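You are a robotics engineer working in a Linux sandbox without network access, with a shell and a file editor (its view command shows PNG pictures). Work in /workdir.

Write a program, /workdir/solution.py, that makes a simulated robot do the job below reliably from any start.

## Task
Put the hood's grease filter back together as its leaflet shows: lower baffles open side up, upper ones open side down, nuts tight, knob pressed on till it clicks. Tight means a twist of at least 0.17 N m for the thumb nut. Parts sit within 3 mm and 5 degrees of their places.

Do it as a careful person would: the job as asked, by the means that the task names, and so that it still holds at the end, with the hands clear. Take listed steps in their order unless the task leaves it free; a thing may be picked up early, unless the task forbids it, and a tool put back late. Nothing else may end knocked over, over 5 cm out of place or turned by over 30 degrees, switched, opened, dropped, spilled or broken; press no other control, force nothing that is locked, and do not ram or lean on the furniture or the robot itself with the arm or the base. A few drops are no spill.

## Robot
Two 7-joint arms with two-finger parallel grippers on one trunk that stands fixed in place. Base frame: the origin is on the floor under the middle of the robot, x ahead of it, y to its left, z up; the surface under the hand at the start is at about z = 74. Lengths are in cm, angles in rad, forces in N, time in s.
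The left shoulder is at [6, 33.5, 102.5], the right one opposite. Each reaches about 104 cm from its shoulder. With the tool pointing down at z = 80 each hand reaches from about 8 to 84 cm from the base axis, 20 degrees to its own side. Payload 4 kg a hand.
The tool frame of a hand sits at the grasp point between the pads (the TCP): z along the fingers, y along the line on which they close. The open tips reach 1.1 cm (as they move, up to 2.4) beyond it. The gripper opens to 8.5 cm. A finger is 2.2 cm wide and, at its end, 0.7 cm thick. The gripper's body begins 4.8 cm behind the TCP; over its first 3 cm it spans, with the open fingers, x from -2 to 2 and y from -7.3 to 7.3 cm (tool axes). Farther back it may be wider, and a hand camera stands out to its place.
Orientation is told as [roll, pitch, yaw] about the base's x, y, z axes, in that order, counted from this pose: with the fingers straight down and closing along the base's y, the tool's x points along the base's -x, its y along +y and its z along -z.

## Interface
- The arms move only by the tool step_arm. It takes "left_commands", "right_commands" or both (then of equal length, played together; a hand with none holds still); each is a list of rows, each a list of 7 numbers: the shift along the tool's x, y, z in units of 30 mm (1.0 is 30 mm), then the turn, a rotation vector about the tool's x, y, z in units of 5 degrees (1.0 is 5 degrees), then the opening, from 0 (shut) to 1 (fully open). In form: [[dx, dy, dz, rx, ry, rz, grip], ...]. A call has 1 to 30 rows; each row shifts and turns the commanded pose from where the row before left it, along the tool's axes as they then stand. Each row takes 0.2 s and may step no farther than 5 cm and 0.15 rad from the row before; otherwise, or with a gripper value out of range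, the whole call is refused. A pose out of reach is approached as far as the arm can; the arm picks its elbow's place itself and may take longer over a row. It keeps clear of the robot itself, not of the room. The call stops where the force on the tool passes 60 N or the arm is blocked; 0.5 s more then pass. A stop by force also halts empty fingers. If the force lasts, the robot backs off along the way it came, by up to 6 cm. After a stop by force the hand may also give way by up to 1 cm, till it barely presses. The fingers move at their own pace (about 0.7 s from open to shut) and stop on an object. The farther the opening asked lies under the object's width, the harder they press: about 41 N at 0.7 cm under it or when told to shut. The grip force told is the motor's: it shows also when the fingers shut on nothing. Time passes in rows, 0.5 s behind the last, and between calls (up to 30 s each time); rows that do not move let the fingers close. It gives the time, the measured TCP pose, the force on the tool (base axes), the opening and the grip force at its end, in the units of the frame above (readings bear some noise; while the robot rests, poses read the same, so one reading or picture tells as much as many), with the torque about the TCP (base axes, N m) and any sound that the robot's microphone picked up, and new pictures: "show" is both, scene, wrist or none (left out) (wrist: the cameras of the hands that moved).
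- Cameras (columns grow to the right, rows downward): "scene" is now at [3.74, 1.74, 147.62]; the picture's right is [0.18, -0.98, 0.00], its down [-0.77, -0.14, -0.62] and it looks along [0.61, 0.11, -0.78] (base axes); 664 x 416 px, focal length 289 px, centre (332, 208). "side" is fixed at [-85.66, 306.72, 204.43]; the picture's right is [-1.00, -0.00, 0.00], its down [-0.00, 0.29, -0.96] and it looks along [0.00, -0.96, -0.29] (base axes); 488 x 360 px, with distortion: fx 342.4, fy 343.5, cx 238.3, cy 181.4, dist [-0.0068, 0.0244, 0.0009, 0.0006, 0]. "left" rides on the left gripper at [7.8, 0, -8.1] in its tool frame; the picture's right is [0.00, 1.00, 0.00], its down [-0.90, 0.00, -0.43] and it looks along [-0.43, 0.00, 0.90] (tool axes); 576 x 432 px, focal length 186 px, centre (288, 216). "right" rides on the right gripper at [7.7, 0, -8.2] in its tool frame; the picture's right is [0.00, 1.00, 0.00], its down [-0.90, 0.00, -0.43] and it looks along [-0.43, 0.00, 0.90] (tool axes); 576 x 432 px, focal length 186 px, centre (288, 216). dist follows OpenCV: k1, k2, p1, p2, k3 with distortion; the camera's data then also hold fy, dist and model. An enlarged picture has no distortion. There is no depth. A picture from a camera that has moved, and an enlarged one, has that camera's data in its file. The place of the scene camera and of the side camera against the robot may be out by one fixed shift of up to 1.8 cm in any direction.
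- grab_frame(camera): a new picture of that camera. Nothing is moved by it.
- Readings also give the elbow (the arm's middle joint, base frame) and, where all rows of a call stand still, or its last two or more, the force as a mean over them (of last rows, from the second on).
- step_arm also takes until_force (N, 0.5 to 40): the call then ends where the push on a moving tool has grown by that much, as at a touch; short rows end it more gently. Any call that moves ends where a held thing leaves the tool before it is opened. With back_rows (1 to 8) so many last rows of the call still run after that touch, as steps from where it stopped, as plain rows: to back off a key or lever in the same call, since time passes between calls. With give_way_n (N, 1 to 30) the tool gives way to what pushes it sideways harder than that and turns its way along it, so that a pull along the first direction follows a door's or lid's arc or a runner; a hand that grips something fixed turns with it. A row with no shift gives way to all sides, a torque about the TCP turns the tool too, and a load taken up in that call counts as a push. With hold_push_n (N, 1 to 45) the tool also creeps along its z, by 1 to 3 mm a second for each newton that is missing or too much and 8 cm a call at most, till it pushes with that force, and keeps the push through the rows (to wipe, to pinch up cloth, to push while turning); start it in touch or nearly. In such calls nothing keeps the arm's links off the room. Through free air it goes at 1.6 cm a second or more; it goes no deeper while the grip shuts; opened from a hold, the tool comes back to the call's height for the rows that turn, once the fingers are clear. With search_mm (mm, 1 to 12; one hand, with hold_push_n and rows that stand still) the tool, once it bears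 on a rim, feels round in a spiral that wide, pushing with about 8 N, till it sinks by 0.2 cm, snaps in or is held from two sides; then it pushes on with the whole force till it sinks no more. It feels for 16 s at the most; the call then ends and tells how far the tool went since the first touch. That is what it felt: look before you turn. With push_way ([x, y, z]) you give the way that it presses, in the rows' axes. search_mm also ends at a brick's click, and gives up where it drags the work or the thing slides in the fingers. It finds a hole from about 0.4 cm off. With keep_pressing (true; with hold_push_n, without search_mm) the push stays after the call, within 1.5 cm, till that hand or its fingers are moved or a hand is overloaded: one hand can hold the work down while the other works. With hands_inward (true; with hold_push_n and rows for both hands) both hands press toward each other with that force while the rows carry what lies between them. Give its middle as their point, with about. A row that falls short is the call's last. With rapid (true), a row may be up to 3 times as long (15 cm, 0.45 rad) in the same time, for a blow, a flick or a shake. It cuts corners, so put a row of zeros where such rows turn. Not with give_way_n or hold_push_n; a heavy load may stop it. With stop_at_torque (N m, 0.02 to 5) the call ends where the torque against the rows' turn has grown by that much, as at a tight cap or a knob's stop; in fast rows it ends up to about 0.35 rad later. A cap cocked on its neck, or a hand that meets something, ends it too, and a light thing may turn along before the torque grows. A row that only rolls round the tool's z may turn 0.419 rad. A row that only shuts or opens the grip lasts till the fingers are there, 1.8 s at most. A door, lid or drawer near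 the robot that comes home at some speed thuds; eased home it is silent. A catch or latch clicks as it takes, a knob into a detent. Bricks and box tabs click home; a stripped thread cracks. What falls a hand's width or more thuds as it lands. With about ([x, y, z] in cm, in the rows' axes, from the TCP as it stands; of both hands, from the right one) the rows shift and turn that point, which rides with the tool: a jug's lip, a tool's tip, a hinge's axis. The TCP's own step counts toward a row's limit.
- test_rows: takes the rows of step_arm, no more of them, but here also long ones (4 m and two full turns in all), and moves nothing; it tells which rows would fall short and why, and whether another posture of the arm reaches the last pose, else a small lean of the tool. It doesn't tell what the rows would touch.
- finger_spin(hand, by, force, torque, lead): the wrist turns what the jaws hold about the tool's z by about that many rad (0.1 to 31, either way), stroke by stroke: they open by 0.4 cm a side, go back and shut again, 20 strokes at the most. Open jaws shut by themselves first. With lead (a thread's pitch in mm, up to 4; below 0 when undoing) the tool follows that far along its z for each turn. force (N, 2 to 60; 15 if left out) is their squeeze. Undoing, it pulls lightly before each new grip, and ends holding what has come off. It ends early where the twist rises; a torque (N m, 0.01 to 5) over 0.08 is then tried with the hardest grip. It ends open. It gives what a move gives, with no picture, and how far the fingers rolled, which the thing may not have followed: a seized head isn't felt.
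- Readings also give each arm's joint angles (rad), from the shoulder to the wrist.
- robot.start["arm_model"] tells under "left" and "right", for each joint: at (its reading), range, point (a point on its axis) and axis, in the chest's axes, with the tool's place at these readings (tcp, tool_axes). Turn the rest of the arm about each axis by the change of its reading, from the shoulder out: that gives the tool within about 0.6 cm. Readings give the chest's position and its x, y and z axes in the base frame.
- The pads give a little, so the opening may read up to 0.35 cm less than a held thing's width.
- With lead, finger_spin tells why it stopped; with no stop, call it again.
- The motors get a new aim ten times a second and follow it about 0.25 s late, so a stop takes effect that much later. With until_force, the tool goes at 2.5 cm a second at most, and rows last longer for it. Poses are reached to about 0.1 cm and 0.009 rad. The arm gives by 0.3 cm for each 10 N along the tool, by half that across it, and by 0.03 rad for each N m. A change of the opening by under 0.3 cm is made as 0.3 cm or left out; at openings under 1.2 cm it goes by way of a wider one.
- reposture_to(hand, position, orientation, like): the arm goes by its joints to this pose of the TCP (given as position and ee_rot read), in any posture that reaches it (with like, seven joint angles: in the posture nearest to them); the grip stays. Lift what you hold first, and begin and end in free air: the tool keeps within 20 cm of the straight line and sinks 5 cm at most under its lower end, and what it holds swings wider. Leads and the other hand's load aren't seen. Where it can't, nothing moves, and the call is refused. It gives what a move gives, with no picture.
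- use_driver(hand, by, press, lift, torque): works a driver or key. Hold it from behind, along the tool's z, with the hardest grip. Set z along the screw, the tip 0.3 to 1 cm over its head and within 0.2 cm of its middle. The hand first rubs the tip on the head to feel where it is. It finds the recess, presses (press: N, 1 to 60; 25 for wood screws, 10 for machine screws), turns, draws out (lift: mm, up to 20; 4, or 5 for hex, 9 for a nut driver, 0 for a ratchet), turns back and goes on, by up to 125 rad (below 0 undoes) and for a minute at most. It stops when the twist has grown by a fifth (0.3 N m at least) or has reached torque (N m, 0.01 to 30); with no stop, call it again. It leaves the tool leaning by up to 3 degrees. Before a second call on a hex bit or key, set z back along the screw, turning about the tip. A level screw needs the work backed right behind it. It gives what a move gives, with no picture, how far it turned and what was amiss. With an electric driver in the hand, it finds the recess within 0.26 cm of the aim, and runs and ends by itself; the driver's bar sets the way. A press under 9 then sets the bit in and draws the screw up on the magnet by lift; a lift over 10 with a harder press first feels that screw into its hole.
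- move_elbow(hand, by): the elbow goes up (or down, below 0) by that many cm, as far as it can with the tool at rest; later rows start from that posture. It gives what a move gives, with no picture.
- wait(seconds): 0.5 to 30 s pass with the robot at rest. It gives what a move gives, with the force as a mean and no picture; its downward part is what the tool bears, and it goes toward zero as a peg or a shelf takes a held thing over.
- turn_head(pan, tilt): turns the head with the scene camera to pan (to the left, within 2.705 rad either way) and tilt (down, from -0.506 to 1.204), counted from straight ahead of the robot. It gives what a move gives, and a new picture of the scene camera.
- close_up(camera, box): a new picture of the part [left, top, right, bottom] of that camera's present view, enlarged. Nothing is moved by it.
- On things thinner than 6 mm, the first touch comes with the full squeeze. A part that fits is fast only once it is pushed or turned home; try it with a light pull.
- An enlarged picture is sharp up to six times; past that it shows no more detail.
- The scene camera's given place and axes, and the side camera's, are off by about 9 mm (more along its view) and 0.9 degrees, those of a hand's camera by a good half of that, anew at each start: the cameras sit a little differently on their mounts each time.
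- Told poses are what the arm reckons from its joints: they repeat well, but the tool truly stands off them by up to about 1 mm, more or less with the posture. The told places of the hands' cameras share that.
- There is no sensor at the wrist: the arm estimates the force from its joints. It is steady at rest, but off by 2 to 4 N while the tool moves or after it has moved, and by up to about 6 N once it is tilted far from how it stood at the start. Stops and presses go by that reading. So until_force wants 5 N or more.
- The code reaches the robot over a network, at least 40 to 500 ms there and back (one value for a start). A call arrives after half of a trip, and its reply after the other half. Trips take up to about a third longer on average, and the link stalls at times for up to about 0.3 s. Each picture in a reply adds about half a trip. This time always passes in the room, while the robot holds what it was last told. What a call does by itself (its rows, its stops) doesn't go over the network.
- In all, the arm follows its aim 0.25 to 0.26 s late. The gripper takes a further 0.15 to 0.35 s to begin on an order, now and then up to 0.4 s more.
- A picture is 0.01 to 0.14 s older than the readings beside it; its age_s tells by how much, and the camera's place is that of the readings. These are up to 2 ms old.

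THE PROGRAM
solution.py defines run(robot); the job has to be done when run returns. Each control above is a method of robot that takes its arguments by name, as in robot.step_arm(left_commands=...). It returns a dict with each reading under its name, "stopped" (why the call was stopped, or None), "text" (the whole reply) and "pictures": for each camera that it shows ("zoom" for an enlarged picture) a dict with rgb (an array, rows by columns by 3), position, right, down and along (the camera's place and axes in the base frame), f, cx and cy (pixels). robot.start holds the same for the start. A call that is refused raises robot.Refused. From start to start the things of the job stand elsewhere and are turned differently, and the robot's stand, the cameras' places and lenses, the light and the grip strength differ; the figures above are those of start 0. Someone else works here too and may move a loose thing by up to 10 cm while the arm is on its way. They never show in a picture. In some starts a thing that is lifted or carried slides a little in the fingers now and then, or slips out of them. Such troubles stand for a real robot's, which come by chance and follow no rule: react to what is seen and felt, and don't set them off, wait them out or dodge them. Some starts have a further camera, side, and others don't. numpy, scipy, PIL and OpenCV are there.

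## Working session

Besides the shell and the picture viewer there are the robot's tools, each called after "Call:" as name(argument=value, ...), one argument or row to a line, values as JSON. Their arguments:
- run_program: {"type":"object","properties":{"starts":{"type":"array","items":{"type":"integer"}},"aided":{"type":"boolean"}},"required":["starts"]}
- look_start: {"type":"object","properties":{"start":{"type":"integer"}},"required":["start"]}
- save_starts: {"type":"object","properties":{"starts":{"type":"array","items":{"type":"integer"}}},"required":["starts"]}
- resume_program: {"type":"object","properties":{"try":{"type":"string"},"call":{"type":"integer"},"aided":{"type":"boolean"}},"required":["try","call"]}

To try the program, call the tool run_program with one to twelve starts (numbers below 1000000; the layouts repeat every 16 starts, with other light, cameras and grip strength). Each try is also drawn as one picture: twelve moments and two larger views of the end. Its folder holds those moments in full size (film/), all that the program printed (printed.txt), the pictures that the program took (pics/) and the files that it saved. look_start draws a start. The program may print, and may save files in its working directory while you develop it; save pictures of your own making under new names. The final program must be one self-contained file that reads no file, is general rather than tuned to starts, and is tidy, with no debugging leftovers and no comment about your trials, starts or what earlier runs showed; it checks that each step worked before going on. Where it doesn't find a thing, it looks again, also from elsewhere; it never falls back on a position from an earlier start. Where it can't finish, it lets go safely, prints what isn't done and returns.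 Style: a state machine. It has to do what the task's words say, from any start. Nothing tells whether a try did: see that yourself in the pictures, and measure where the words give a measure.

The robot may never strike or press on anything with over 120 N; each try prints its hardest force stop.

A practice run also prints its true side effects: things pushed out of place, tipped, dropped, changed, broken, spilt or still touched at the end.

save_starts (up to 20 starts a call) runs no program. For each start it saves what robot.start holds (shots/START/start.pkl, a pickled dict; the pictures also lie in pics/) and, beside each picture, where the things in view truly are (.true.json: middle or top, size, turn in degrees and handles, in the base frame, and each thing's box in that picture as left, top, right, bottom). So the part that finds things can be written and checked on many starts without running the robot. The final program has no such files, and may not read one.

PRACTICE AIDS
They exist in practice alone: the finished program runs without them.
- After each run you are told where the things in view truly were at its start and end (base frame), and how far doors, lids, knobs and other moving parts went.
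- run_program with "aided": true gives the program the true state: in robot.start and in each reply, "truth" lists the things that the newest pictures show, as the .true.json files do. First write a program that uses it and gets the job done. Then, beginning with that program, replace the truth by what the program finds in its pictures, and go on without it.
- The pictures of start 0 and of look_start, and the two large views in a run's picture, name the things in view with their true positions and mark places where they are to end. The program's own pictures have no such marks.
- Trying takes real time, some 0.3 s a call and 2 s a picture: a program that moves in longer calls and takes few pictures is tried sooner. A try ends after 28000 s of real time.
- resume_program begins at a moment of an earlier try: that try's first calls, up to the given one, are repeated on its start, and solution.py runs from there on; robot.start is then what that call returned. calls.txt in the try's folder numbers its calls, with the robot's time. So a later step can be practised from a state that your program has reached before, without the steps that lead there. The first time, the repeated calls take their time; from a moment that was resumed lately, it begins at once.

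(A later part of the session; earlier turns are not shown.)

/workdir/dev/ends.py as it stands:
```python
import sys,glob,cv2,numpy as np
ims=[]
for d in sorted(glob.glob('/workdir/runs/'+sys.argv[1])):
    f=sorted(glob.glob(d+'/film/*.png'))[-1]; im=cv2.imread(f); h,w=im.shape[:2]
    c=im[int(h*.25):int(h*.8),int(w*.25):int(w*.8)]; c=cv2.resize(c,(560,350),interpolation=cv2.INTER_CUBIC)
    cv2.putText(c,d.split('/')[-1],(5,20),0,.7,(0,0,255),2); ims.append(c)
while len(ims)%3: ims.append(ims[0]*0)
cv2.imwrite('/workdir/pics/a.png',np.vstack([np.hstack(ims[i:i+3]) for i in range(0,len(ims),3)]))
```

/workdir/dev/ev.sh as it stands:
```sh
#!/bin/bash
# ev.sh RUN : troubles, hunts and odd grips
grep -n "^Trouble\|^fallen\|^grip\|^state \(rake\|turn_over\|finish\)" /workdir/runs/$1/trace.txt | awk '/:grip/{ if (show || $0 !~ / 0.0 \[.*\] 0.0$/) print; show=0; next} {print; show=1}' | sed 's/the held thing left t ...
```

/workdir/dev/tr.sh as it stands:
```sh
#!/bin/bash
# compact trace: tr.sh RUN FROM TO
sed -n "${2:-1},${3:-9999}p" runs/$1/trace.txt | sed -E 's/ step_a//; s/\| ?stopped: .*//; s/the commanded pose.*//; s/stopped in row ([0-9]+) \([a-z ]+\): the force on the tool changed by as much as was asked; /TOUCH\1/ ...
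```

```bash
cd /workdir; for s in 125 127 129 131 132 133 134; do echo "== $s"; dev/ev.sh 027_start$s; done; W=200 dev/tr.sh 027_start130 660 800
```

```text
== 125
158:T: the fingers hold 0.0 cm, not 2.3 cm
207:grip knob right 0.0 2.3 0.0 [42.4 -8.5 74. ] 0.0
903:state finish
== 127
109:T: the fingers met something on their way in
159:grip clamp bar left 0 1.78 0.0 [56.2 30. 75.2] 0.0
667:grip thumb nut left 2.72 2.47 1.57 [ 42.5 -14. 74. ] 0.0
947:state finish
== 129
162:T: the thumb nut has moved
210:grip thumb nut left 0.0 2.47 0.0 [36.4 4.4 74. ] 0.0
873:state finish
== 131
253:T: the lower baffle has moved
303:grip lower baffle left 0 3.0 0.0 [60.4 -2.6 75.6] 0.0
382:T: (left hand): SLIP
426:grip lower baffle left 0 3.0 0.0 [60.5 5.7 75.7] 0.0
934:state finish
== 132
828:T: (right hand): SLIP
857:grip knob right 0.0 2.3 0.0 [59.2 -4.3 77.4] 0.0
938:state finish
== 133
200:T: the fingers hold 0.0 cm, not 0.1 cm
253:grip lower baffle left 1.5 0.15 0.0 [50.7 26.8 75.2] 0.0
565:T: (right hand): SLIP
600:grip upper baffle right 0 3.0 0.0 [60.4 -5.3 76.3] 0.0
959:state finish
== 134
164:T: the lower baffle has moved
216:grip lower baffle left 1.9 0.15 0.0 [60.4 -6.6 75.6] 0.0
843:state finish
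  [472] t=804.5 l n=4  p=[67.3,7.91,88.44] r=[0.004,0.202,1.573] F=[1.2,0.1,2.0] w=2.32 
  [473] t=805.5 l n=1  p=[67.3,7.91,88.39] r=[0.005,0.201,1.573] F=[1.3,0,1.9] w=2.32 
  [474] t=806.8 l n=2  p=[67.35,7.42,88.52] r=[0,0.005,1.567] F=[0.4,-1.3,1.0] w=2.32 
  [475] t=808.9 l n=6  p=[58.24,20.17,94.01] r=[-0.002,0.01,2.247] F=[1.1,-0.9,1.4] w=2.32 
  [476] t=810.5 l n=4  p=[52.16,28.68,97.63] r=[0.004,0.009,2.69] F=[0.1,-1.1,2.1] w=2.32 
  [477] t=812.1 l n=4  p=[46.05,37.11,101.28] r=[0.005,0.01,3.142] F=[0.8,-0.3,1.5] w=2.32 
  [478] t=815.2 r n=9  p=[47.88,-33.47,94.76] r=[-0.058,0.059,-2.306] F=[1.2,0,1.5] w=5.0 
  [479] t=817.9 r n=10  p=[49.39,-30.39,88.94] r=[-0.002,0.154,-1.573] F=[2.3,-0.7,-0.6] w=5.0 
  [481] t=821.0 r n=9  p=[63.42,-30.36,88.92] r=[-0.002,0.154,-1.573] F=[-0.7,0.1,0.1] w=5.0 
    fit#190 v135 BAR q=0.97 at [56.304,-23.492,75.227,0,0.001,1.567] d=[0.095,-0.054,0.027,0.001,0,-0.001]
state judge
state pick_up
grip clamp bar right 0 1.78 0.0 [49.8  6.5 77.5] 0.0
  [483] t=824.6 r n=7  p=[56.31,-24.84,82.46] r=[0.004,0.202,-1.566] F=[0.7,-0.8,0.5] w=3.08 
    fit#191 v137 BAR q=1.00 at [56.292,-23.515,75.267,0,0.002,1.566] d=[-0.023,0.012,0.039,0,0.001,0]
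  [485] t=826.6 r n=3  p=[56.33,-24.3,79.79] r=[0.004,0.202,-1.566] F=[0,-0.9,1.4] w=3.08 
  [486] t=827.8 r n=2  p=[56.32,-24.35,79.86] r=[-0.005,0.201,-1.576] F=[0.3,1.1,0.6] w=3.08 
  [487] t=829.4 r n=4 {'uf': 9} p=[56.25,-23.96,78.05] r=[-0.005,0.201,-1.576] F=[1.3,0.3,1.3] w=3.08 
  [488] t=830.8 r n=1  p=[56.25,-23.98,78.08] r=[-0.005,0.201,-1.576] F=[1.5,-0.1,2.7] w=1.81 g=38.9 
  [489] t=832.6 r n=5  p=[56.31,-24.02,83.36] r=[-0.005,0.201,-1.576] F=[1.5,-2.2,-0.2] w=1.81 g=39.5 
  [490] t=836.5 r n=15  p=[49.9,6.04,83.37] r=[-0.005,0.194,-1.578] F=[1.1,0.7,1.3] w=1.81 g=38.3 
state insert
    fit#192 v138 BAR q=0.93 at [49.902,6.464,80.528,-0.004,0.011,1.563] d=[-0.036,-0.014,-0.049,0,0.004,-0.001]
    fit#193 v139 FRAME q=0.72 at [58.544,6.436,75.159,0,-0.001,-0.011] d=[-0.036,-0.031,-0.041,0,-0.001,-0.007]
  [493] t=839.3 r n=2  p=[49.84,6.07,82.37] r=[-0.005,0.202,-1.587] F=[0,-1.5,0.4] w=1.81 g=38.8 
  [494] t=840.5 r n=2  p=[49.73,6.09,82.4] r=[0.003,0.204,-1.576] F=[1.4,-0.1,-0.7] w=1.81 g=38.5 
    fit#194 v140 BAR q=0.91 at [49.726,6.601,79.538,-0.003,-0.002,1.564] d=[0.058,0.029,-0.024,0,0.001,0]
    fit#195 v141 FRAME q=0.78 at [58.71,6.442,75.129,-0.003,0.001,-0.004] d=[0.166,0.008,-0.071,-0.003,0.001,0.008]
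  [497] t=843.3 r n=2  p=[49.93,6.0,82.22] r=[0.003,0.204,-1.567] F=[0.8,-0.6,-0.6] w=1.81 g=38.3 
  [498] t=845.5 r n=9 {'uf': 7} p=[49.89,5.97,81.34] r=[0.004,0.199,-1.567] F=[0,1.6,3.1] w=1.81 g=39.0 TOUCH6
height 1.11
  [499] t=846.6 r n=2  p=[49.91,5.96,82.35] r=[-0.009,0.204,-1.572] F=[-1.2,-1.8,0.5] w=1.81 g=39.1 
  [500] t=847.9 r n=2  p=[49.91,6.0,82.44] r=[0.002,0.197,-1.571] F=[-3.9,-0.7,0.6] w=1.81 g=38.2 
    fit#196 v142 BAR q=0.86 at [49.895,6.175,79.443,-0.018,0.015,1.569] d=[-0.314,0.005,-0.134,0,0.014,0]
    fit#197 v143 FRAME q=0.73 at [58.623,6.44,75.177,-0.002,-0.001,-0.002] d=[-0.087,-0.002,-0.023,-0.002,-0.001,0.002]
  [503] t=850.6 r n=2  p=[49.88,6.08,82.36] r=[0.007,0.211,-1.574] F=[-2.4,-2.2,-0.2] w=1.81 g=38.7 
  [504] t=851.8 r n=2  p=[49.97,6.3,82.38] r=[0,0.218,-1.58] F=[0.4,-3.3,2.2] w=1.81 g=39.2 
  [505] t=854.2 r n=9 {'uf': 7} p=[49.94,6.35,81.33] r=[0,0.215,-1.576] F=[0,-2.1,-0.6] w=1.81 g=39.3 TOUCH8
height 0.94
  [506] t=855.4 r n=2  p=[49.78,6.28,82.57] r=[0.002,0.223,-1.574] F=[3.4,1.0,-3.2] w=1.81 g=38.9 
  [507] t=856.6 r n=2  p=[49.81,6.3,82.53] r=[0.003,0.218,-1.571] F=[2.8,0.5,-2.9] w=1.81 g=38.7 
    fit#198 v144 BAR q=0.89 at [49.839,6.471,79.422,-0.013,0.008,1.566] d=[-0.067,-0.041,-0.115,0,0.013,-0.002]
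    fit#199 v145 FRAME q=0.77 at [58.755,6.631,75.135,-0.003,0.001,-0.018] d=[0.132,0.191,-0.065,-0.003,0.001,-0.016]
  [510] t=859.3 r n=2  p=[49.83,6.56,82.34] r=[-0.007,0.223,-1.581] F=[0.4,-2.2,0.7] w=1.81 g=39.2 
  [511] t=860.5 r n=2  p=[49.92,6.72,82.37] r=[-0.002,0.227,-1.58] F=[0.5,-2.3,-1.2] w=1.81 g=39.1 
  [512] t=862.8 r n=9 {'uf': 7} p=[49.95,6.88,81.35] r=[0,0.228,-1.58] F=[0,-3.6,1.1] w=1.81 g=38.8 TOUCH8
height 0.87
  [513] t=864.0 r n=2  p=[49.91,6.74,82.56] r=[0.002,0.23,-1.588] F=[1.0,2.7,-1.4] w=1.81 g=39.3 
  [514] t=865.2 r n=2  p=[49.91,6.62,82.63] r=[0,0.231,-1.585] F=[-0.5,2.9,-1.9] w=1.81 g=38.8 
    fit#200 v146 BAR q=0.88 at [49.913,6.92,79.452,-0.007,0.007,1.553] d=[0.088,0.021,-0.072,0,0.009,0]
    fit#201 v147 FRAME q=0.73 at [58.573,6.914,75.191,-0.002,-0.002,-0.036] d=[-0.188,0.28,-0.009,-0.002,-0.002,-0.018]
  [517] t=868.0 r n=2  p=[49.79,6.57,82.61] r=[0.007,0.241,-1.599] F=[-1.3,1.6,-0.6] w=1.81 g=38.8 
  [518] t=869.2 r n=2  p=[49.74,6.76,82.45] r=[-0.003,0.239,-1.609] F=[-0.5,-0.1,0.2] w=1.81 g=38.8 
  [519] t=871.6 r n=9 {'uf': 7} p=[49.79,6.78,81.08] r=[-0.002,0.237,-1.611] F=[-0.1,-0.1,-0.2] w=1.81 g=39.1 TOUCH8
height 0.5
  [520] t=873.0 r n=3  p=[49.67,6.96,82.78] r=[0.007,0.239,-1.601] F=[0.1,-0.6,-2.0] w=1.81 g=38.8 
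    fit#202 v148 BAR q=0.88 at [49.738,7.377,79.574,-0.009,-0.001,1.536] d=[0.093,-0.033,-0.031,0,0.004,0.001]
    fit#203 v149 FRAME q=0.74 at [58.58,6.931,75.229,-0.002,-0.002,-0.035] d=[0.007,0.017,0.029,-0.002,-0.002,0.001]
  [523] t=876.5 r n=2  p=[49.51,6.84,82.63] r=[0.007,0.246,-1.606] F=[1.8,-1.0,0.1] w=1.81 g=39.1 
  [524] t=878.2 r n=9 {'uf': 7} p=[49.54,6.76,82.01] r=[0.005,0.237,-1.606] F=[1.2,-0.2,1.2] w=1.81 g=39.1 TOUCH5
height 1.36
  [525] t=879.4 r n=2  p=[49.62,6.91,82.87] r=[0.005,0.246,-1.595] F=[0.1,-0.4,-1.8] w=1.81 g=38.8 
  [526] t=880.7 r n=2  p=[49.74,6.79,82.77] r=[-0.005,0.244,-1.607] F=[-1.2,0.3,-2.0] w=1.81 g=38.9 
    fit#204 v150 BAR q=0.93 at [49.747,7.44,79.633,0.009,-0.001,1.529] d=[0.215,0.034,0.067,0,-0.006,-0.004]
    fit#205 v151 FRAME q=0.71 at [58.541,6.937,75.158,0,0,-0.039] d=[-0.04,0.005,-0.042,0,0,-0.004]
  [529] t=884.4 r n=2  p=[49.91,6.59,82.53] r=[-0.005,0.244,-1.607] F=[0.6,0.2,-0.6] w=1.81 g=39.0 
  [530] t=886.1 r n=9 {'uf': 7} p=[49.96,6.64,82.13] r=[-0.003,0.244,-1.607] F=[0.6,0.9,2.2] w=1.81 g=39.2 TOUCH5
height 1.61
Trouble: the clamp bar does not go into its seat
state recover
  [531] t=887.5 r n=2  p=[49.97,6.66,82.16] r=[-0.002,0.241,-1.606] F=[0.2,-0.6,2.1] w=1.81 g=39.1 
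  [532] t=888.6 r n=2  p=[49.93,6.69,84.09] r=[-0.002,0.236,-1.606] F=[0.5,0.6,-2.1] w=1.81 g=39.2 
  [533] t=892.4 r n=15  p=[56.35,-24.14,83.59] r=[-0.005,0.237,-1.567] F=[1.7,0.7,0.3] w=1.81 g=38.9 
  [534] t=897.6 r n=22 {'uf': 7} p=[56.36,-24.2,78.17] r=[-0.003,0.239,-1.567] F=[-0.1,-0.1,-0.2] w=1.81 g=38.7 
  [535] t=899.0 r n=1  p=[56.35,-24.21,78.19] r=[-0.003,0.239,-1.567] F=[-0.1,-0.1,0.6] w=2.32 
  [536] t=900.6 r n=4  p=[56.32,-25.24,82.57] r=[-0.003,0.239,-1.567] F=[1.1,-0.6,0] w=2.32 
  [537] t=901.6 r n=1  p=[56.4,-25.28,85.85] r=[-0.003,0.237,-1.567] F=[0.2,0.9,-1.4] w=2.32 
  [538] t=902.8 r n=2  p=[56.37,-24.67,85.86] r=[0.002,0.002,-1.569] F=[-0.1,-1.1,-0.6] w=2.32 
  [539] t=905.0 r n=7  p=[51.15,-30.81,93.7] r=[0.002,0.002,-2.358] F=[1.7,-0.1,-0.1] w=2.32 
  [540] t=907.4 r n=7  p=[45.95,-36.9,101.42] r=[0.002,0,3.136] F=[-1.2,-0.7,0.1] w=2.32 
state survey
  [541] t=912.8 r n=17  p=[48.8,6.86,100.95] r=[0.004,0.248,3.138] F=[1.1,0.1,-0.9] w=8.51 
    fit#206 v152 FRAME q=0.91 at [58.562,6.983,75.158,0,0,-0.037] d=[0.02,0.047,0,0,0,0.002]
  [543] t=917.2 r n=13  p=[63.13,-20.32,103.5] r=[0.004,0.248,3.138] F=[0.1,0.1,-1.0] w=8.51 
  [545] t=920.6 r n=11  p=[42.59,-14.3,103.56] r=[0.007,0.051,-3.141] F=[0.3,0,0.8] w=8.51 
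  [547] t=922.7 r n=4  p=[42.37,-14.28,108.04] r=[0.005,0.051,-3.142] F=[0.7,-1.4,-1.0] w=8.51 
  [548] t=923.7 r n=1  p=[42.37,-14.26,108.04] r=[0.007,0.05,-3.142] F=[1.0,-1.3,-0.9] w=8.51 
  [549] t=924.7 r n=1  p=[42.75,-14.1,108.07] r=[-0.005,0.005,-3.14] F=[1.1,0.6,0.3] w=8.51 
  [550] t=927.0 r n=7  p=[45.92,-37.01,101.25] r=[-0.007,0.003,3.141] F=[-0.8,0.4,-0.7] w=8.51 
  [551] t=929.6 l n=4  p=[54.59,36.41,102.29] r=[0.004,0.127,3.138] F=[0.2,-0.2,0.8] w=8.47 
  [552] t=931.6 l n=6  p=[63.17,35.74,103.55] r=[0.005,0.257,3.14] F=[0,-1.4,1.4] w=8.51 
  [554] t=933.7 l n=4  p=[53.72,32.67,103.52] r=[0.007,0.164,3.142] F=[0.8,0.2,1.0] w=8.51 
  [555] t=935.7 l n=6  p=[44.43,29.62,103.49] r=[0.004,0.061,3.14] F=[1.0,0.2,1.1] w=8.51 
    fit#207 v154 BAR q=0.95 at [56.344,-23.688,75.201,-0.001,0,1.569] d=[-0.193,0.15,0.001,-0.001,0,0.034]
loose [('clamp b',[56.3,-23.7,75.2]),('thumb n',[45.2,1.8,74.0]),('thumb n',[41.2,14.8,74.0]),('thumb n',[38.5,6.0,74.0]),('thumb n',[46.2,-11.8,74.0]),('knob',[43.0,8.2,74.0])]
state choose
state examine
  [557] t=940.1 l n=4  p=[44.11,29.62,108.02] r=[0.004,0.063,3.14] F=[0.8,-1.2,1.0] w=8.51 
  [558] t=941.1 l n=1  p=[44.11,29.61,107.99] r=[0.003,0.061,3.14] F=[0.7,-1.2,1.1] w=8.51 
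  [559] t=942.1 l n=1  p=[47.32,29.28,107.97] r=[0.005,-0.005,3.14] F=[0.3,-0.8,0.3] w=8.51 
  [560] t=943.5 l n=3  p=[46.01,37.02,101.35] r=[0.007,-0.005,3.14] F=[1.6,-0.8,1.6] w=8.51 
  [561] t=946.7 r n=9  p=[48.88,-33.52,94.59] r=[-0.059,0.063,-2.311] F=[0.5,-0.2,1.4] w=5.04 
  [562] t=949.5 r n=10  p=[51.42,-30.46,88.85] r=[-0.003,0.155,-1.574] F=[-0.3,-0.6,-1.8] w=5.04 
  [564] t=952.1 r n=7  p=[61.39,-30.43,88.83] r=[-0.002,0.155,-1.574] F=[-0.4,-0.3,0.7] w=5.04 
    fit#208 v157 BAR q=0.85 at [56.377,-23.628,75.169,-0.002,0.002,1.57] d=[0.06,-0.034,-0.031,0,0.002,0.001]
state judge
state pick_up
grip clamp bar right 0 1.78 0.0 [49.8  7.3 77.4] 0.0
  [566] t=955.6 r n=7  p=[56.35,-24.85,82.37] r=[-0.002,0.204,-1.576] F=[1.1,0.9,1.1] w=3.04 
    fit#209 v159 BAR q=1.00 at [56.383,-23.649,75.252,-0.002,0.002,1.57] d=[-0.021,-0.006,0.083,0,0.001,0]
  [568] t=957.5 r n=3  p=[56.34,-24.36,79.75] r=[-0.004,0.204,-1.575] F=[0.7,-1.2,0.1] w=3.04 
  [569] t=958.7 r n=2  p=[56.34,-24.42,79.78] r=[-0.002,0.195,-1.574] F=[0.3,-0.8,-1.6] w=3.04 
  [570] t=960.3 r n=4 {'uf': 9} p=[56.33,-24.07,78.07] r=[0.005,0.195,-1.572] F=[0.3,-0.3,2.3] w=3.04 
  [571] t=961.6 r n=1  p=[56.34,-24.09,78.09] r=[0.005,0.195,-1.572] F=[0,-0.6,1.6] w=1.81 g=38.6 
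  [572] t=963.5 r n=5  p=[56.32,-24.13,83.42] r=[0.005,0.195,-1.572] F=[-0.8,-0.3,-2.1] w=1.81 g=38.7 
  [573] t=967.2 r n=15  p=[49.64,6.86,83.17] r=[0.002,0.199,-1.604] F=[1.2,-0.2,-0.7] w=1.81 g=38.9 
state insert
    fit#210 v160 BAR q=0.90 at [49.675,7.325,80.365,-0.001,-0.002,1.537] d=[-0.008,-0.014,-0.014,0,-0.001,0]
    fit#211 v161 FRAME q=0.76 at [58.611,6.955,75.182,-0.002,-0.001,-0.037] d=[0.049,-0.026,-0.018,-0.002,-0.001,-0.001]
  [576] t=970.0 r n=2  p=[49.69,6.83,82.36] r=[0.005,0.192,-1.604] F=[1.9,-1.1,-2.1] w=1.81 g=38.5 
  [577] t=971.1 r n=2  p=[49.8,6.83,82.26] r=[0.003,0.2,-1.613] F=[2.2,-0.2,-0.8] w=1.81 g=38.8 
    fit#212 v162 BAR q=0.93 at [49.84,7.329,79.428,-0.002,-0.002,1.529] d=[0.031,0.003,-0.027,0,0.001,0.001]
    fit#213 v163 FRAME q=0.80 at [58.623,6.967,75.18,-0.002,-0.001,-0.037] d=[0.012,0.012,-0.02,-0.002,-0.001,0.001]
  [580] t=973.8 r n=2  p=[49.79,6.82,82.1] r=[0.003,0.2,-1.613] F=[0.3,0.8,-0.2] w=1.81 g=38.8 
  [581] t=975.0 r n=2  p=[49.8,6.81,82.2] r=[0.003,0.201,-1.604] F=[0.4,0.7,-0.5] w=1.81 g=39.0 
  [582] t=977.6 r n=9 {'uf': 7} p=[49.79,6.85,80.3] r=[0.005,0.197,-1.606] F=[-2.0,0.1,4.2] w=1.81 g=39.0 
height 0.06
  [583] t=979.4 r n=1  p=[49.79,6.84,80.3] r=[0.003,0.199,-1.604] F=[-1.6,0.6,-0.6] w=2.32 
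state check_seat
  [584] t=981.1 r n=5  p=[49.77,6.76,84.01] r=[0.003,0.199,-1.604] F=[-0.1,0.5,-0.2] w=2.32 
    fit#214 v164 FRAME q=0.75 at [58.564,6.929,75.246,-0.002,-0.001,-0.035] d=[-0.058,-0.04,0.046,-0.002,-0.001,0.001]
    fit#215 v165 BAR q=0.96 at [49.805,7.233,77.669,-0.01,0.009,1.53] d=[-0.01,-0.05,0.205,0.001,0.01,-0.005]
stray 0.33 0.9577464788732394
state choose
state examine
  [587] t=985.5 r n=9  p=[45.41,0.78,84.41] r=[-0.021,0.122,-2.408] F=[0.9,-0.1,0.5] w=5.0 
  [588] t=987.2 r n=5  p=[42.63,-2.88,84.4] r=[-0.007,0.114,-2.906] F=[0.9,1.0,-1.3] w=5.0 
  [589] t=989.4 r n=7  p=[40.5,-5.87,83.73] r=[0.002,0.152,2.981] F=[2.2,-0.2,0.1] w=5.0 
  [590] t=991.5 r move_e n=0 {'by': 15} p=[40.53,-5.86,83.75] r=[0.002,0.152,2.981] F=[1.6,-0.7,-1.4] w=5.0 right hand out of reach,approached as far as the arm can: row 1
  [592] t=994.2 r n=7  p=[38.86,-15.73,83.8] r=[0,0.152,2.981] F=[-0.2,0.7,-1.1] w=5.0 
    fit#216 v166 NUT q=0.40 at [46.481,-12.436,73.964,0,0,0] d=[0.231,-0.686,-0.036,0,0,0]
```

```bash
cd /workdir; W=200 dev/tr.sh 027_start130 925 1075 | grep -v "^  \[" ; echo; W=200 dev/tr.sh 027_start127 95 160 | grep -v "^  \[.* n=.*w=8"; grep -h "^height" runs/02[67]*/trace.txt | awk '{print $2}' | sort -n | awk '{h=int($1*10+100.5)-100; c[h]++} END{for(k in c) print k/10, c[k]}' | sort -n
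```

```text
state examine
    fit#235 v184 NUT q=0.98 at [45.147,1.123,74.019,0,0,0] d=[-0.103,-0.627,0.019,0,0,0]
    fit#236 v184 UPTURNED_NUT q=0.46 at [45.142,1.054,74.235,0,0,0] d=[-0.108,-0.696,0.235,0,0,0]
state judge
state pick_up
grip thumb nut right 0.0 2.47 0.0 [49.4 -4.3 78.3] 0.0
    fit#237 v186 NUT q=1.00 at [45.179,1.13,73.991,0,0,0] d=[0.032,0.006,-0.028,0,0,0]
Trouble: stopped in row 6 (right hand): the held thing left the tool; 
state recover
state survey
    fit#238 v187 FRAME q=0.89 at [58.684,7.053,75.169,0.002,0.003,-0.032] d=[0.073,0.02,0,0,0,0.001]
loose [('thumb n',[38.8,6.0,74.0]),('thumb n',[45.5,-0.5,74.0]),('knob',[43.2,8.2,74.0])]
state choose
state examine
    fit#239 v192 NUT q=0.93 at [38.41,5.463,74.035,0,0,0] d=[-0.34,-0.537,0.035,0,0,0]
    fit#240 v192 UPTURNED_NUT q=0.39 at [38.357,5.565,74.158,0,0,0] d=[-0.393,-0.435,0.158,0,0,0]
state judge
state pick_up
grip thumb nut right 0.0 2.47 0.0 [49.5 -4.3 78.3] 0.0
    fit#241 v194 NUT q=0.99 at [38.46,5.446,74.014,0,0,0.785] d=[0.023,-0.047,-0.021,0,0,0]
state set_on_stud
    fit#242 v195 NUT q=0.96 at [49.54,-4.299,80.541,0.001,-0.002,0.887] d=[-0.018,-0.07,-0.019,0,0.002,0]
    fit#243 v196 FRAME q=0.77 at [58.798,7.054,75.217,-0.001,0,-0.033] d=[0.114,0.005,0.017,-0.001,0,-0.001]
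height 0.56
state start_thread
state tighten
state check_nut
    fit#244 v197 FRAME q=0.85 at [58.795,6.994,75.235,-0.002,0,-0.029] d=[-0.001,-0.061,0.035,-0.002,0,0.004]
    fit#245 v198 NUT q=0.99 at [49.64,-4.37,78.447,0,-0.008,-0.029] d=[-0.008,-0.03,-0.134,0.002,-0.007,0]
over seat [-0.01 -0.03  0.07] 0.008
state choose
state examine
    fit#246 v199 NUT q=0.48 at [45.296,-0.391,73.98,0,0,0] d=[-0.204,0.109,-0.02,0,0,0]
    fit#247 v199 NUT q=0.35 at [45.932,-0.155,74.007,-0.037,-0.716,-0.02] d=[-0.725,0.345,-0.278,-0.041,0.284,0]
    fit#248 v199 NUT q=0.29 at [46.368,-0.605,74.449,-0.212,-1.348,-0.197] d=[-0.732,-0.105,-0.222,-0.268,0.143,0]
    fit#249 v199 UPTURNED_NUT q=0.31 at [45.309,-0.232,74.066,0,0,0] d=[-0.191,0.268,0.066,0,0,0]
state hunt
    fit#250 v201 FRAME q=0.83 at [58.722,6.903,75.169,-0.001,0,-0.027] d=[-0.07,-0.093,-0.066,0,0,0.002]
fallen#0 v203 NUT from [45.2 -0.2 75.1] -> NUT g=66 mid [45.3 -0.  75. ] tilt 40 | truth None cpu 13
state judge
state pick_up
state rake
Trouble: the thumb nut could not be gripped where it lay
state recover
state survey
    fit#300 v205 FRAME q=0.89 at [58.668,6.965,75.169,-0.001,0,-0.028] d=[-0.056,0.061,0,0,0,-0.001]
loose [('thumb n',[43.0,3.0,74.0]),('knob',[43.2,8.2,74.0])]
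state choose
state examine
    fit#301 v210 NUT q=0.95 at [42.909,2.388,74.02,0,0,0] d=[-0.091,-0.612,0.02,0,0,0]
    fit#302 v210 UPTURNED_NUT q=0.37 at [42.955,2.524,74.09,0,0,0] d=[-0.045,-0.476,0.09,0,0,0]
state judge
state pick_up
grip thumb nut left 0.0 2.47 0.0 [50.2 18.8 78.3] 0.0
    fit#303 v212 NUT q=0.99 at [42.901,2.418,74.008,0,0,-0.785] d=[-0.026,0.016,-0.012,0,0,0]
state set_on_stud
    fit#304 v213 NUT q=1.00 at [50.207,18.863,80.467,-0.003,0.001,-0.95] d=[0.016,0.026,0.017,0,0.001,0]
    fit#305 v214 FRAME q=0.78 at [58.581,6.898,75.102,-0.001,-0.001,-0.031] d=[-0.085,-0.07,-0.098,-0.001,-0.001,-0.003]

  [73] t=117.6 r n=4  p=[48.47,-29.22,95.59] r=[-0.051,0.045,-2.407] F=[-0.7,-0.5,1.0] w=4.99 
  [74] t=119.0 r n=4  p=[49.94,-24.81,92.25] r=[-0.046,0.098,-1.988] F=[0.3,-0.8,0.7] w=5.05 
  [75] t=120.2 r move_e n=0 {'by': 15} p=[49.92,-24.81,92.24] r=[-0.045,0.1,-1.99] F=[0.5,-1.0,0.4] w=5.05 right hand out of reach,approached as far as the arm can: row 1
  [76] t=122.2 r n=7  p=[51.24,-20.43,88.93] r=[-0.001,0.152,-1.571] F=[-0.5,-0.4,1.1] w=5.05 
  [78] t=124.3 r n=7  p=[61.22,-20.43,88.95] r=[-0.001,0.152,-1.571] F=[0.3,-1.7,0.3] w=5.05 
    fit#32 v15 BAR q=0.82 at [56.168,-13.569,75.214,0,0,1.57] d=[0.028,0.019,0.014,0,0,-0.001]
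state judge
state pick_up
grip clamp bar right 0 1.78 0.0 [ 56.2 -28.6  75.2] 0.0
  [80] t=127.2 r n=7  p=[56.17,-14.86,82.44] r=[-0.003,0.199,-1.571] F=[0.8,-0.4,0.8] w=3.13 
    fit#33 v17 BAR q=1.00 at [56.158,-13.582,75.221,0,0.001,1.57] d=[-0.013,0.01,0.007,0,0.001,0]
  [82] t=128.6 r n=3  p=[56.2,-14.3,79.72] r=[-0.003,0.199,-1.571] F=[0.4,-0.2,0.3] w=3.13 
  [83] t=129.5 r n=2  p=[56.13,-14.43,79.84] r=[-0.002,0.199,-1.571] F=[0.9,-0.9,-0.3] w=3.13 
  [84] t=131.2 r n=4 {'uf': 9} p=[56.19,-14.15,78.57] r=[0.01,0.199,-1.569] F=[0.6,0.7,1.8] w=3.13 TOUCH4
Trouble: the fingers met something on their way in
state recover
  [85] t=132.2 r n=2  p=[56.22,-14.16,78.59] r=[0.002,0.197,-1.571] F=[0.3,0.2,0.8] w=3.13 
  [86] t=133.5 r n=4  p=[56.12,-15.04,83.02] r=[0,0.197,-1.571] F=[0.6,-0.1,0.2] w=3.13 
  [87] t=134.3 r n=1  p=[56.15,-15.07,85.82] r=[0.002,0.197,-1.571] F=[-0.6,-0.3,0.4] w=3.13 
  [88] t=135.3 r n=2  p=[56.18,-14.65,85.87] r=[-0.002,0.005,-1.574] F=[0.2,-0.7,-0.2] w=3.13 
  [89] t=137.3 r n=7  p=[51.06,-25.85,93.64] r=[-0.002,0.007,-2.356] F=[-0.7,-0.3,-0.2] w=3.13 
  [90] t=138.4 r n=3  p=[48.88,-30.62,96.86] r=[-0.002,0.005,-2.695] F=[0.2,-0.3,-0.3] w=3.13 
  [91] t=139.8 r n=4  p=[45.99,-37.12,101.3] r=[-0.004,0,3.14] F=[-0.8,0.4,-0.2] w=3.13 
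state survey
    fit#34 v18 FRAME q=0.82 at [70.488,1.42,75.193,0,-0.002,-0.001] d=[0.008,0.003,0,0,0,-0.001]
    fit#35 v19 UPPER q=0.89 at [69.966,-16.051,75.207,0,0,-0.004] d=[-0.284,-0.301,0.007,0,0,-0.004]
    fit#36 v19 LOWER q=0.67 at [70.048,-15.921,75.223,0.001,0,-0.008] d=[-0.202,-0.171,0.023,0.001,0,-0.008]
    fit#37 v19 UPPER q=0.95 at [69.957,-33.52,75.215,0,0,0.001] d=[-0.043,-0.02,0.015,0,0,0.001]
    fit#38 v19 LOWER q=0.71 at [70.16,-33.631,75.202,-0.001,0,-0.001] d=[0.16,-0.131,0.002,-0.001,0,-0.001]
    fit#39 v19 UPPER q=0.96 at [69.956,-21.885,75.184,0.001,0,-0.003] d=[-0.294,-0.135,-0.016,0.001,0,-0.003]
    fit#40 v19 LOWER q=0.76 at [70.018,-21.844,75.235,0.001,0,-0.002] d=[-0.232,-0.094,0.035,0.001,0,-0.002]
    fit#41 v21 UPPER q=0.85 at [69.785,35.694,75.194,0,0,0.001] d=[-0.465,-0.306,-0.006,0,0,0.001]
    fit#42 v21 LOWER q=0.94 at [69.973,35.771,75.196,0,0,-0.006] d=[-0.277,-0.229,-0.004,0,0,-0.006]
    fit#43 v19 UPPER q=0.89 at [69.938,-27.685,75.209,0,0,0.006] d=[-0.312,0.065,0.009,0,0,0.006]
    fit#44 v19 LOWER q=0.73 at [70.087,-27.778,75.221,0,0,0.014] d=[-0.163,-0.028,0.021,0,0,0.014]
    fit#45 v21 UPPER q=0.81 at [70.177,19.122,75.171,0,0,-0.014] d=[0.177,0.122,-0.029,0,0,-0.014]
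    fit#46 v21 LOWER q=0.95 at [69.99,19.052,75.2,0.001,0,-0.001] d=[-0.01,0.052,0,0.001,0,-0.001]
    fit#47 v21 UPPER q=0.83 at [70.231,24.68,75.196,0,0,-0.002] d=[0.231,-0.07,-0.004,0,0,-0.002]
    fit#48 v21 LOWER q=0.88 at [70.006,24.584,75.227,0,0,0.002] d=[0.006,-0.166,0.027,0,0,0.002]
    fit#49 v21 UPPER q=0.81 at [70.25,30.15,75.21,0,0,-0.005] d=[0.25,-0.1,0.01,0,0,-0.005]
    fit#50 v21 LOWER q=0.89 at [69.971,30.164,75.211,0,0,-0.004] d=[-0.029,-0.086,0.011,0,0,-0.004]
    fit#51 v21 UPPER q=0.82 at [69.813,41.345,75.169,0,0,-0.005] d=[-0.187,-0.405,-0.031,0,0,-0.005]
    fit#52 v21 LOWER q=1.00 at [69.986,41.369,75.173,0,0,-0.001] d=[-0.014,-0.381,-0.027,0,0,-0.001]
    fit#53 v20 BAR q=0.96 at [57.646,-21.241,75.161,-0.001,0,1.56] d=[-0.244,0.096,-0.039,-0.001,0,0.024]
    fit#54 v22 BAR q=0.97 at [56.225,16.421,75.155,0,-0.001,1.57] d=[-0.079,0.022,-0.045,-0.001,-0.001,0.034]
loose [('upper b',[70,-16.1,75.2]),('upper b',[70,-33.5,75.2]),('upper b',[70,-21.9,75.2]),('lower b',[70,35.8,75.2]),('upper b',[69.9,-27.7,75.2]),('lower b',[70,19.1,75.2]),('lower b',[70,24.6,75.2]
state choose
state examine
  [107] t=172.1 l n=9  p=[48.34,16.21,95.63] r=[-0.04,0.075,-2.306] F=[-1.1,-0.8,1.4] w=5.05 
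  [108] t=174.7 l n=10  p=[50.21,9.66,88.85] r=[-0.002,0.152,-1.565] F=[-1.8,0,-1.1] w=5.05 
  [110] t=177.0 l n=8  p=[62.19,9.62,88.8] r=[-0.002,0.152,-1.565] F=[-1.5,-0.3,-0.7] w=5.05 
    fit#55 v23 BAR q=0.82 at [56.204,16.545,75.151,0,0,1.569] d=[0.123,0.022,-0.049,0,0,0]
state judge
state pick_up
grip clamp bar left 0 1.78 0.0 [56.2 30.  75.2] 0.0
  [112] t=179.9 l n=7  p=[56.19,15.24,82.24] r=[-0.002,0.199,-1.569] F=[1.9,-0.2,-1.4] w=3.04 
-0.3 1
-0.2 6
-0.1 48
0 134
0.1 95
0.2 4
0.5 15
0.6 43
0.7 37
0.8 6
0.9 13
1 3
1.1 2
1.2 1
1.4 1
1.6 3
1.8 2
```

```bash
cd /workdir; python3 dev/ends.py '027*'
```

```text
(no output)
```

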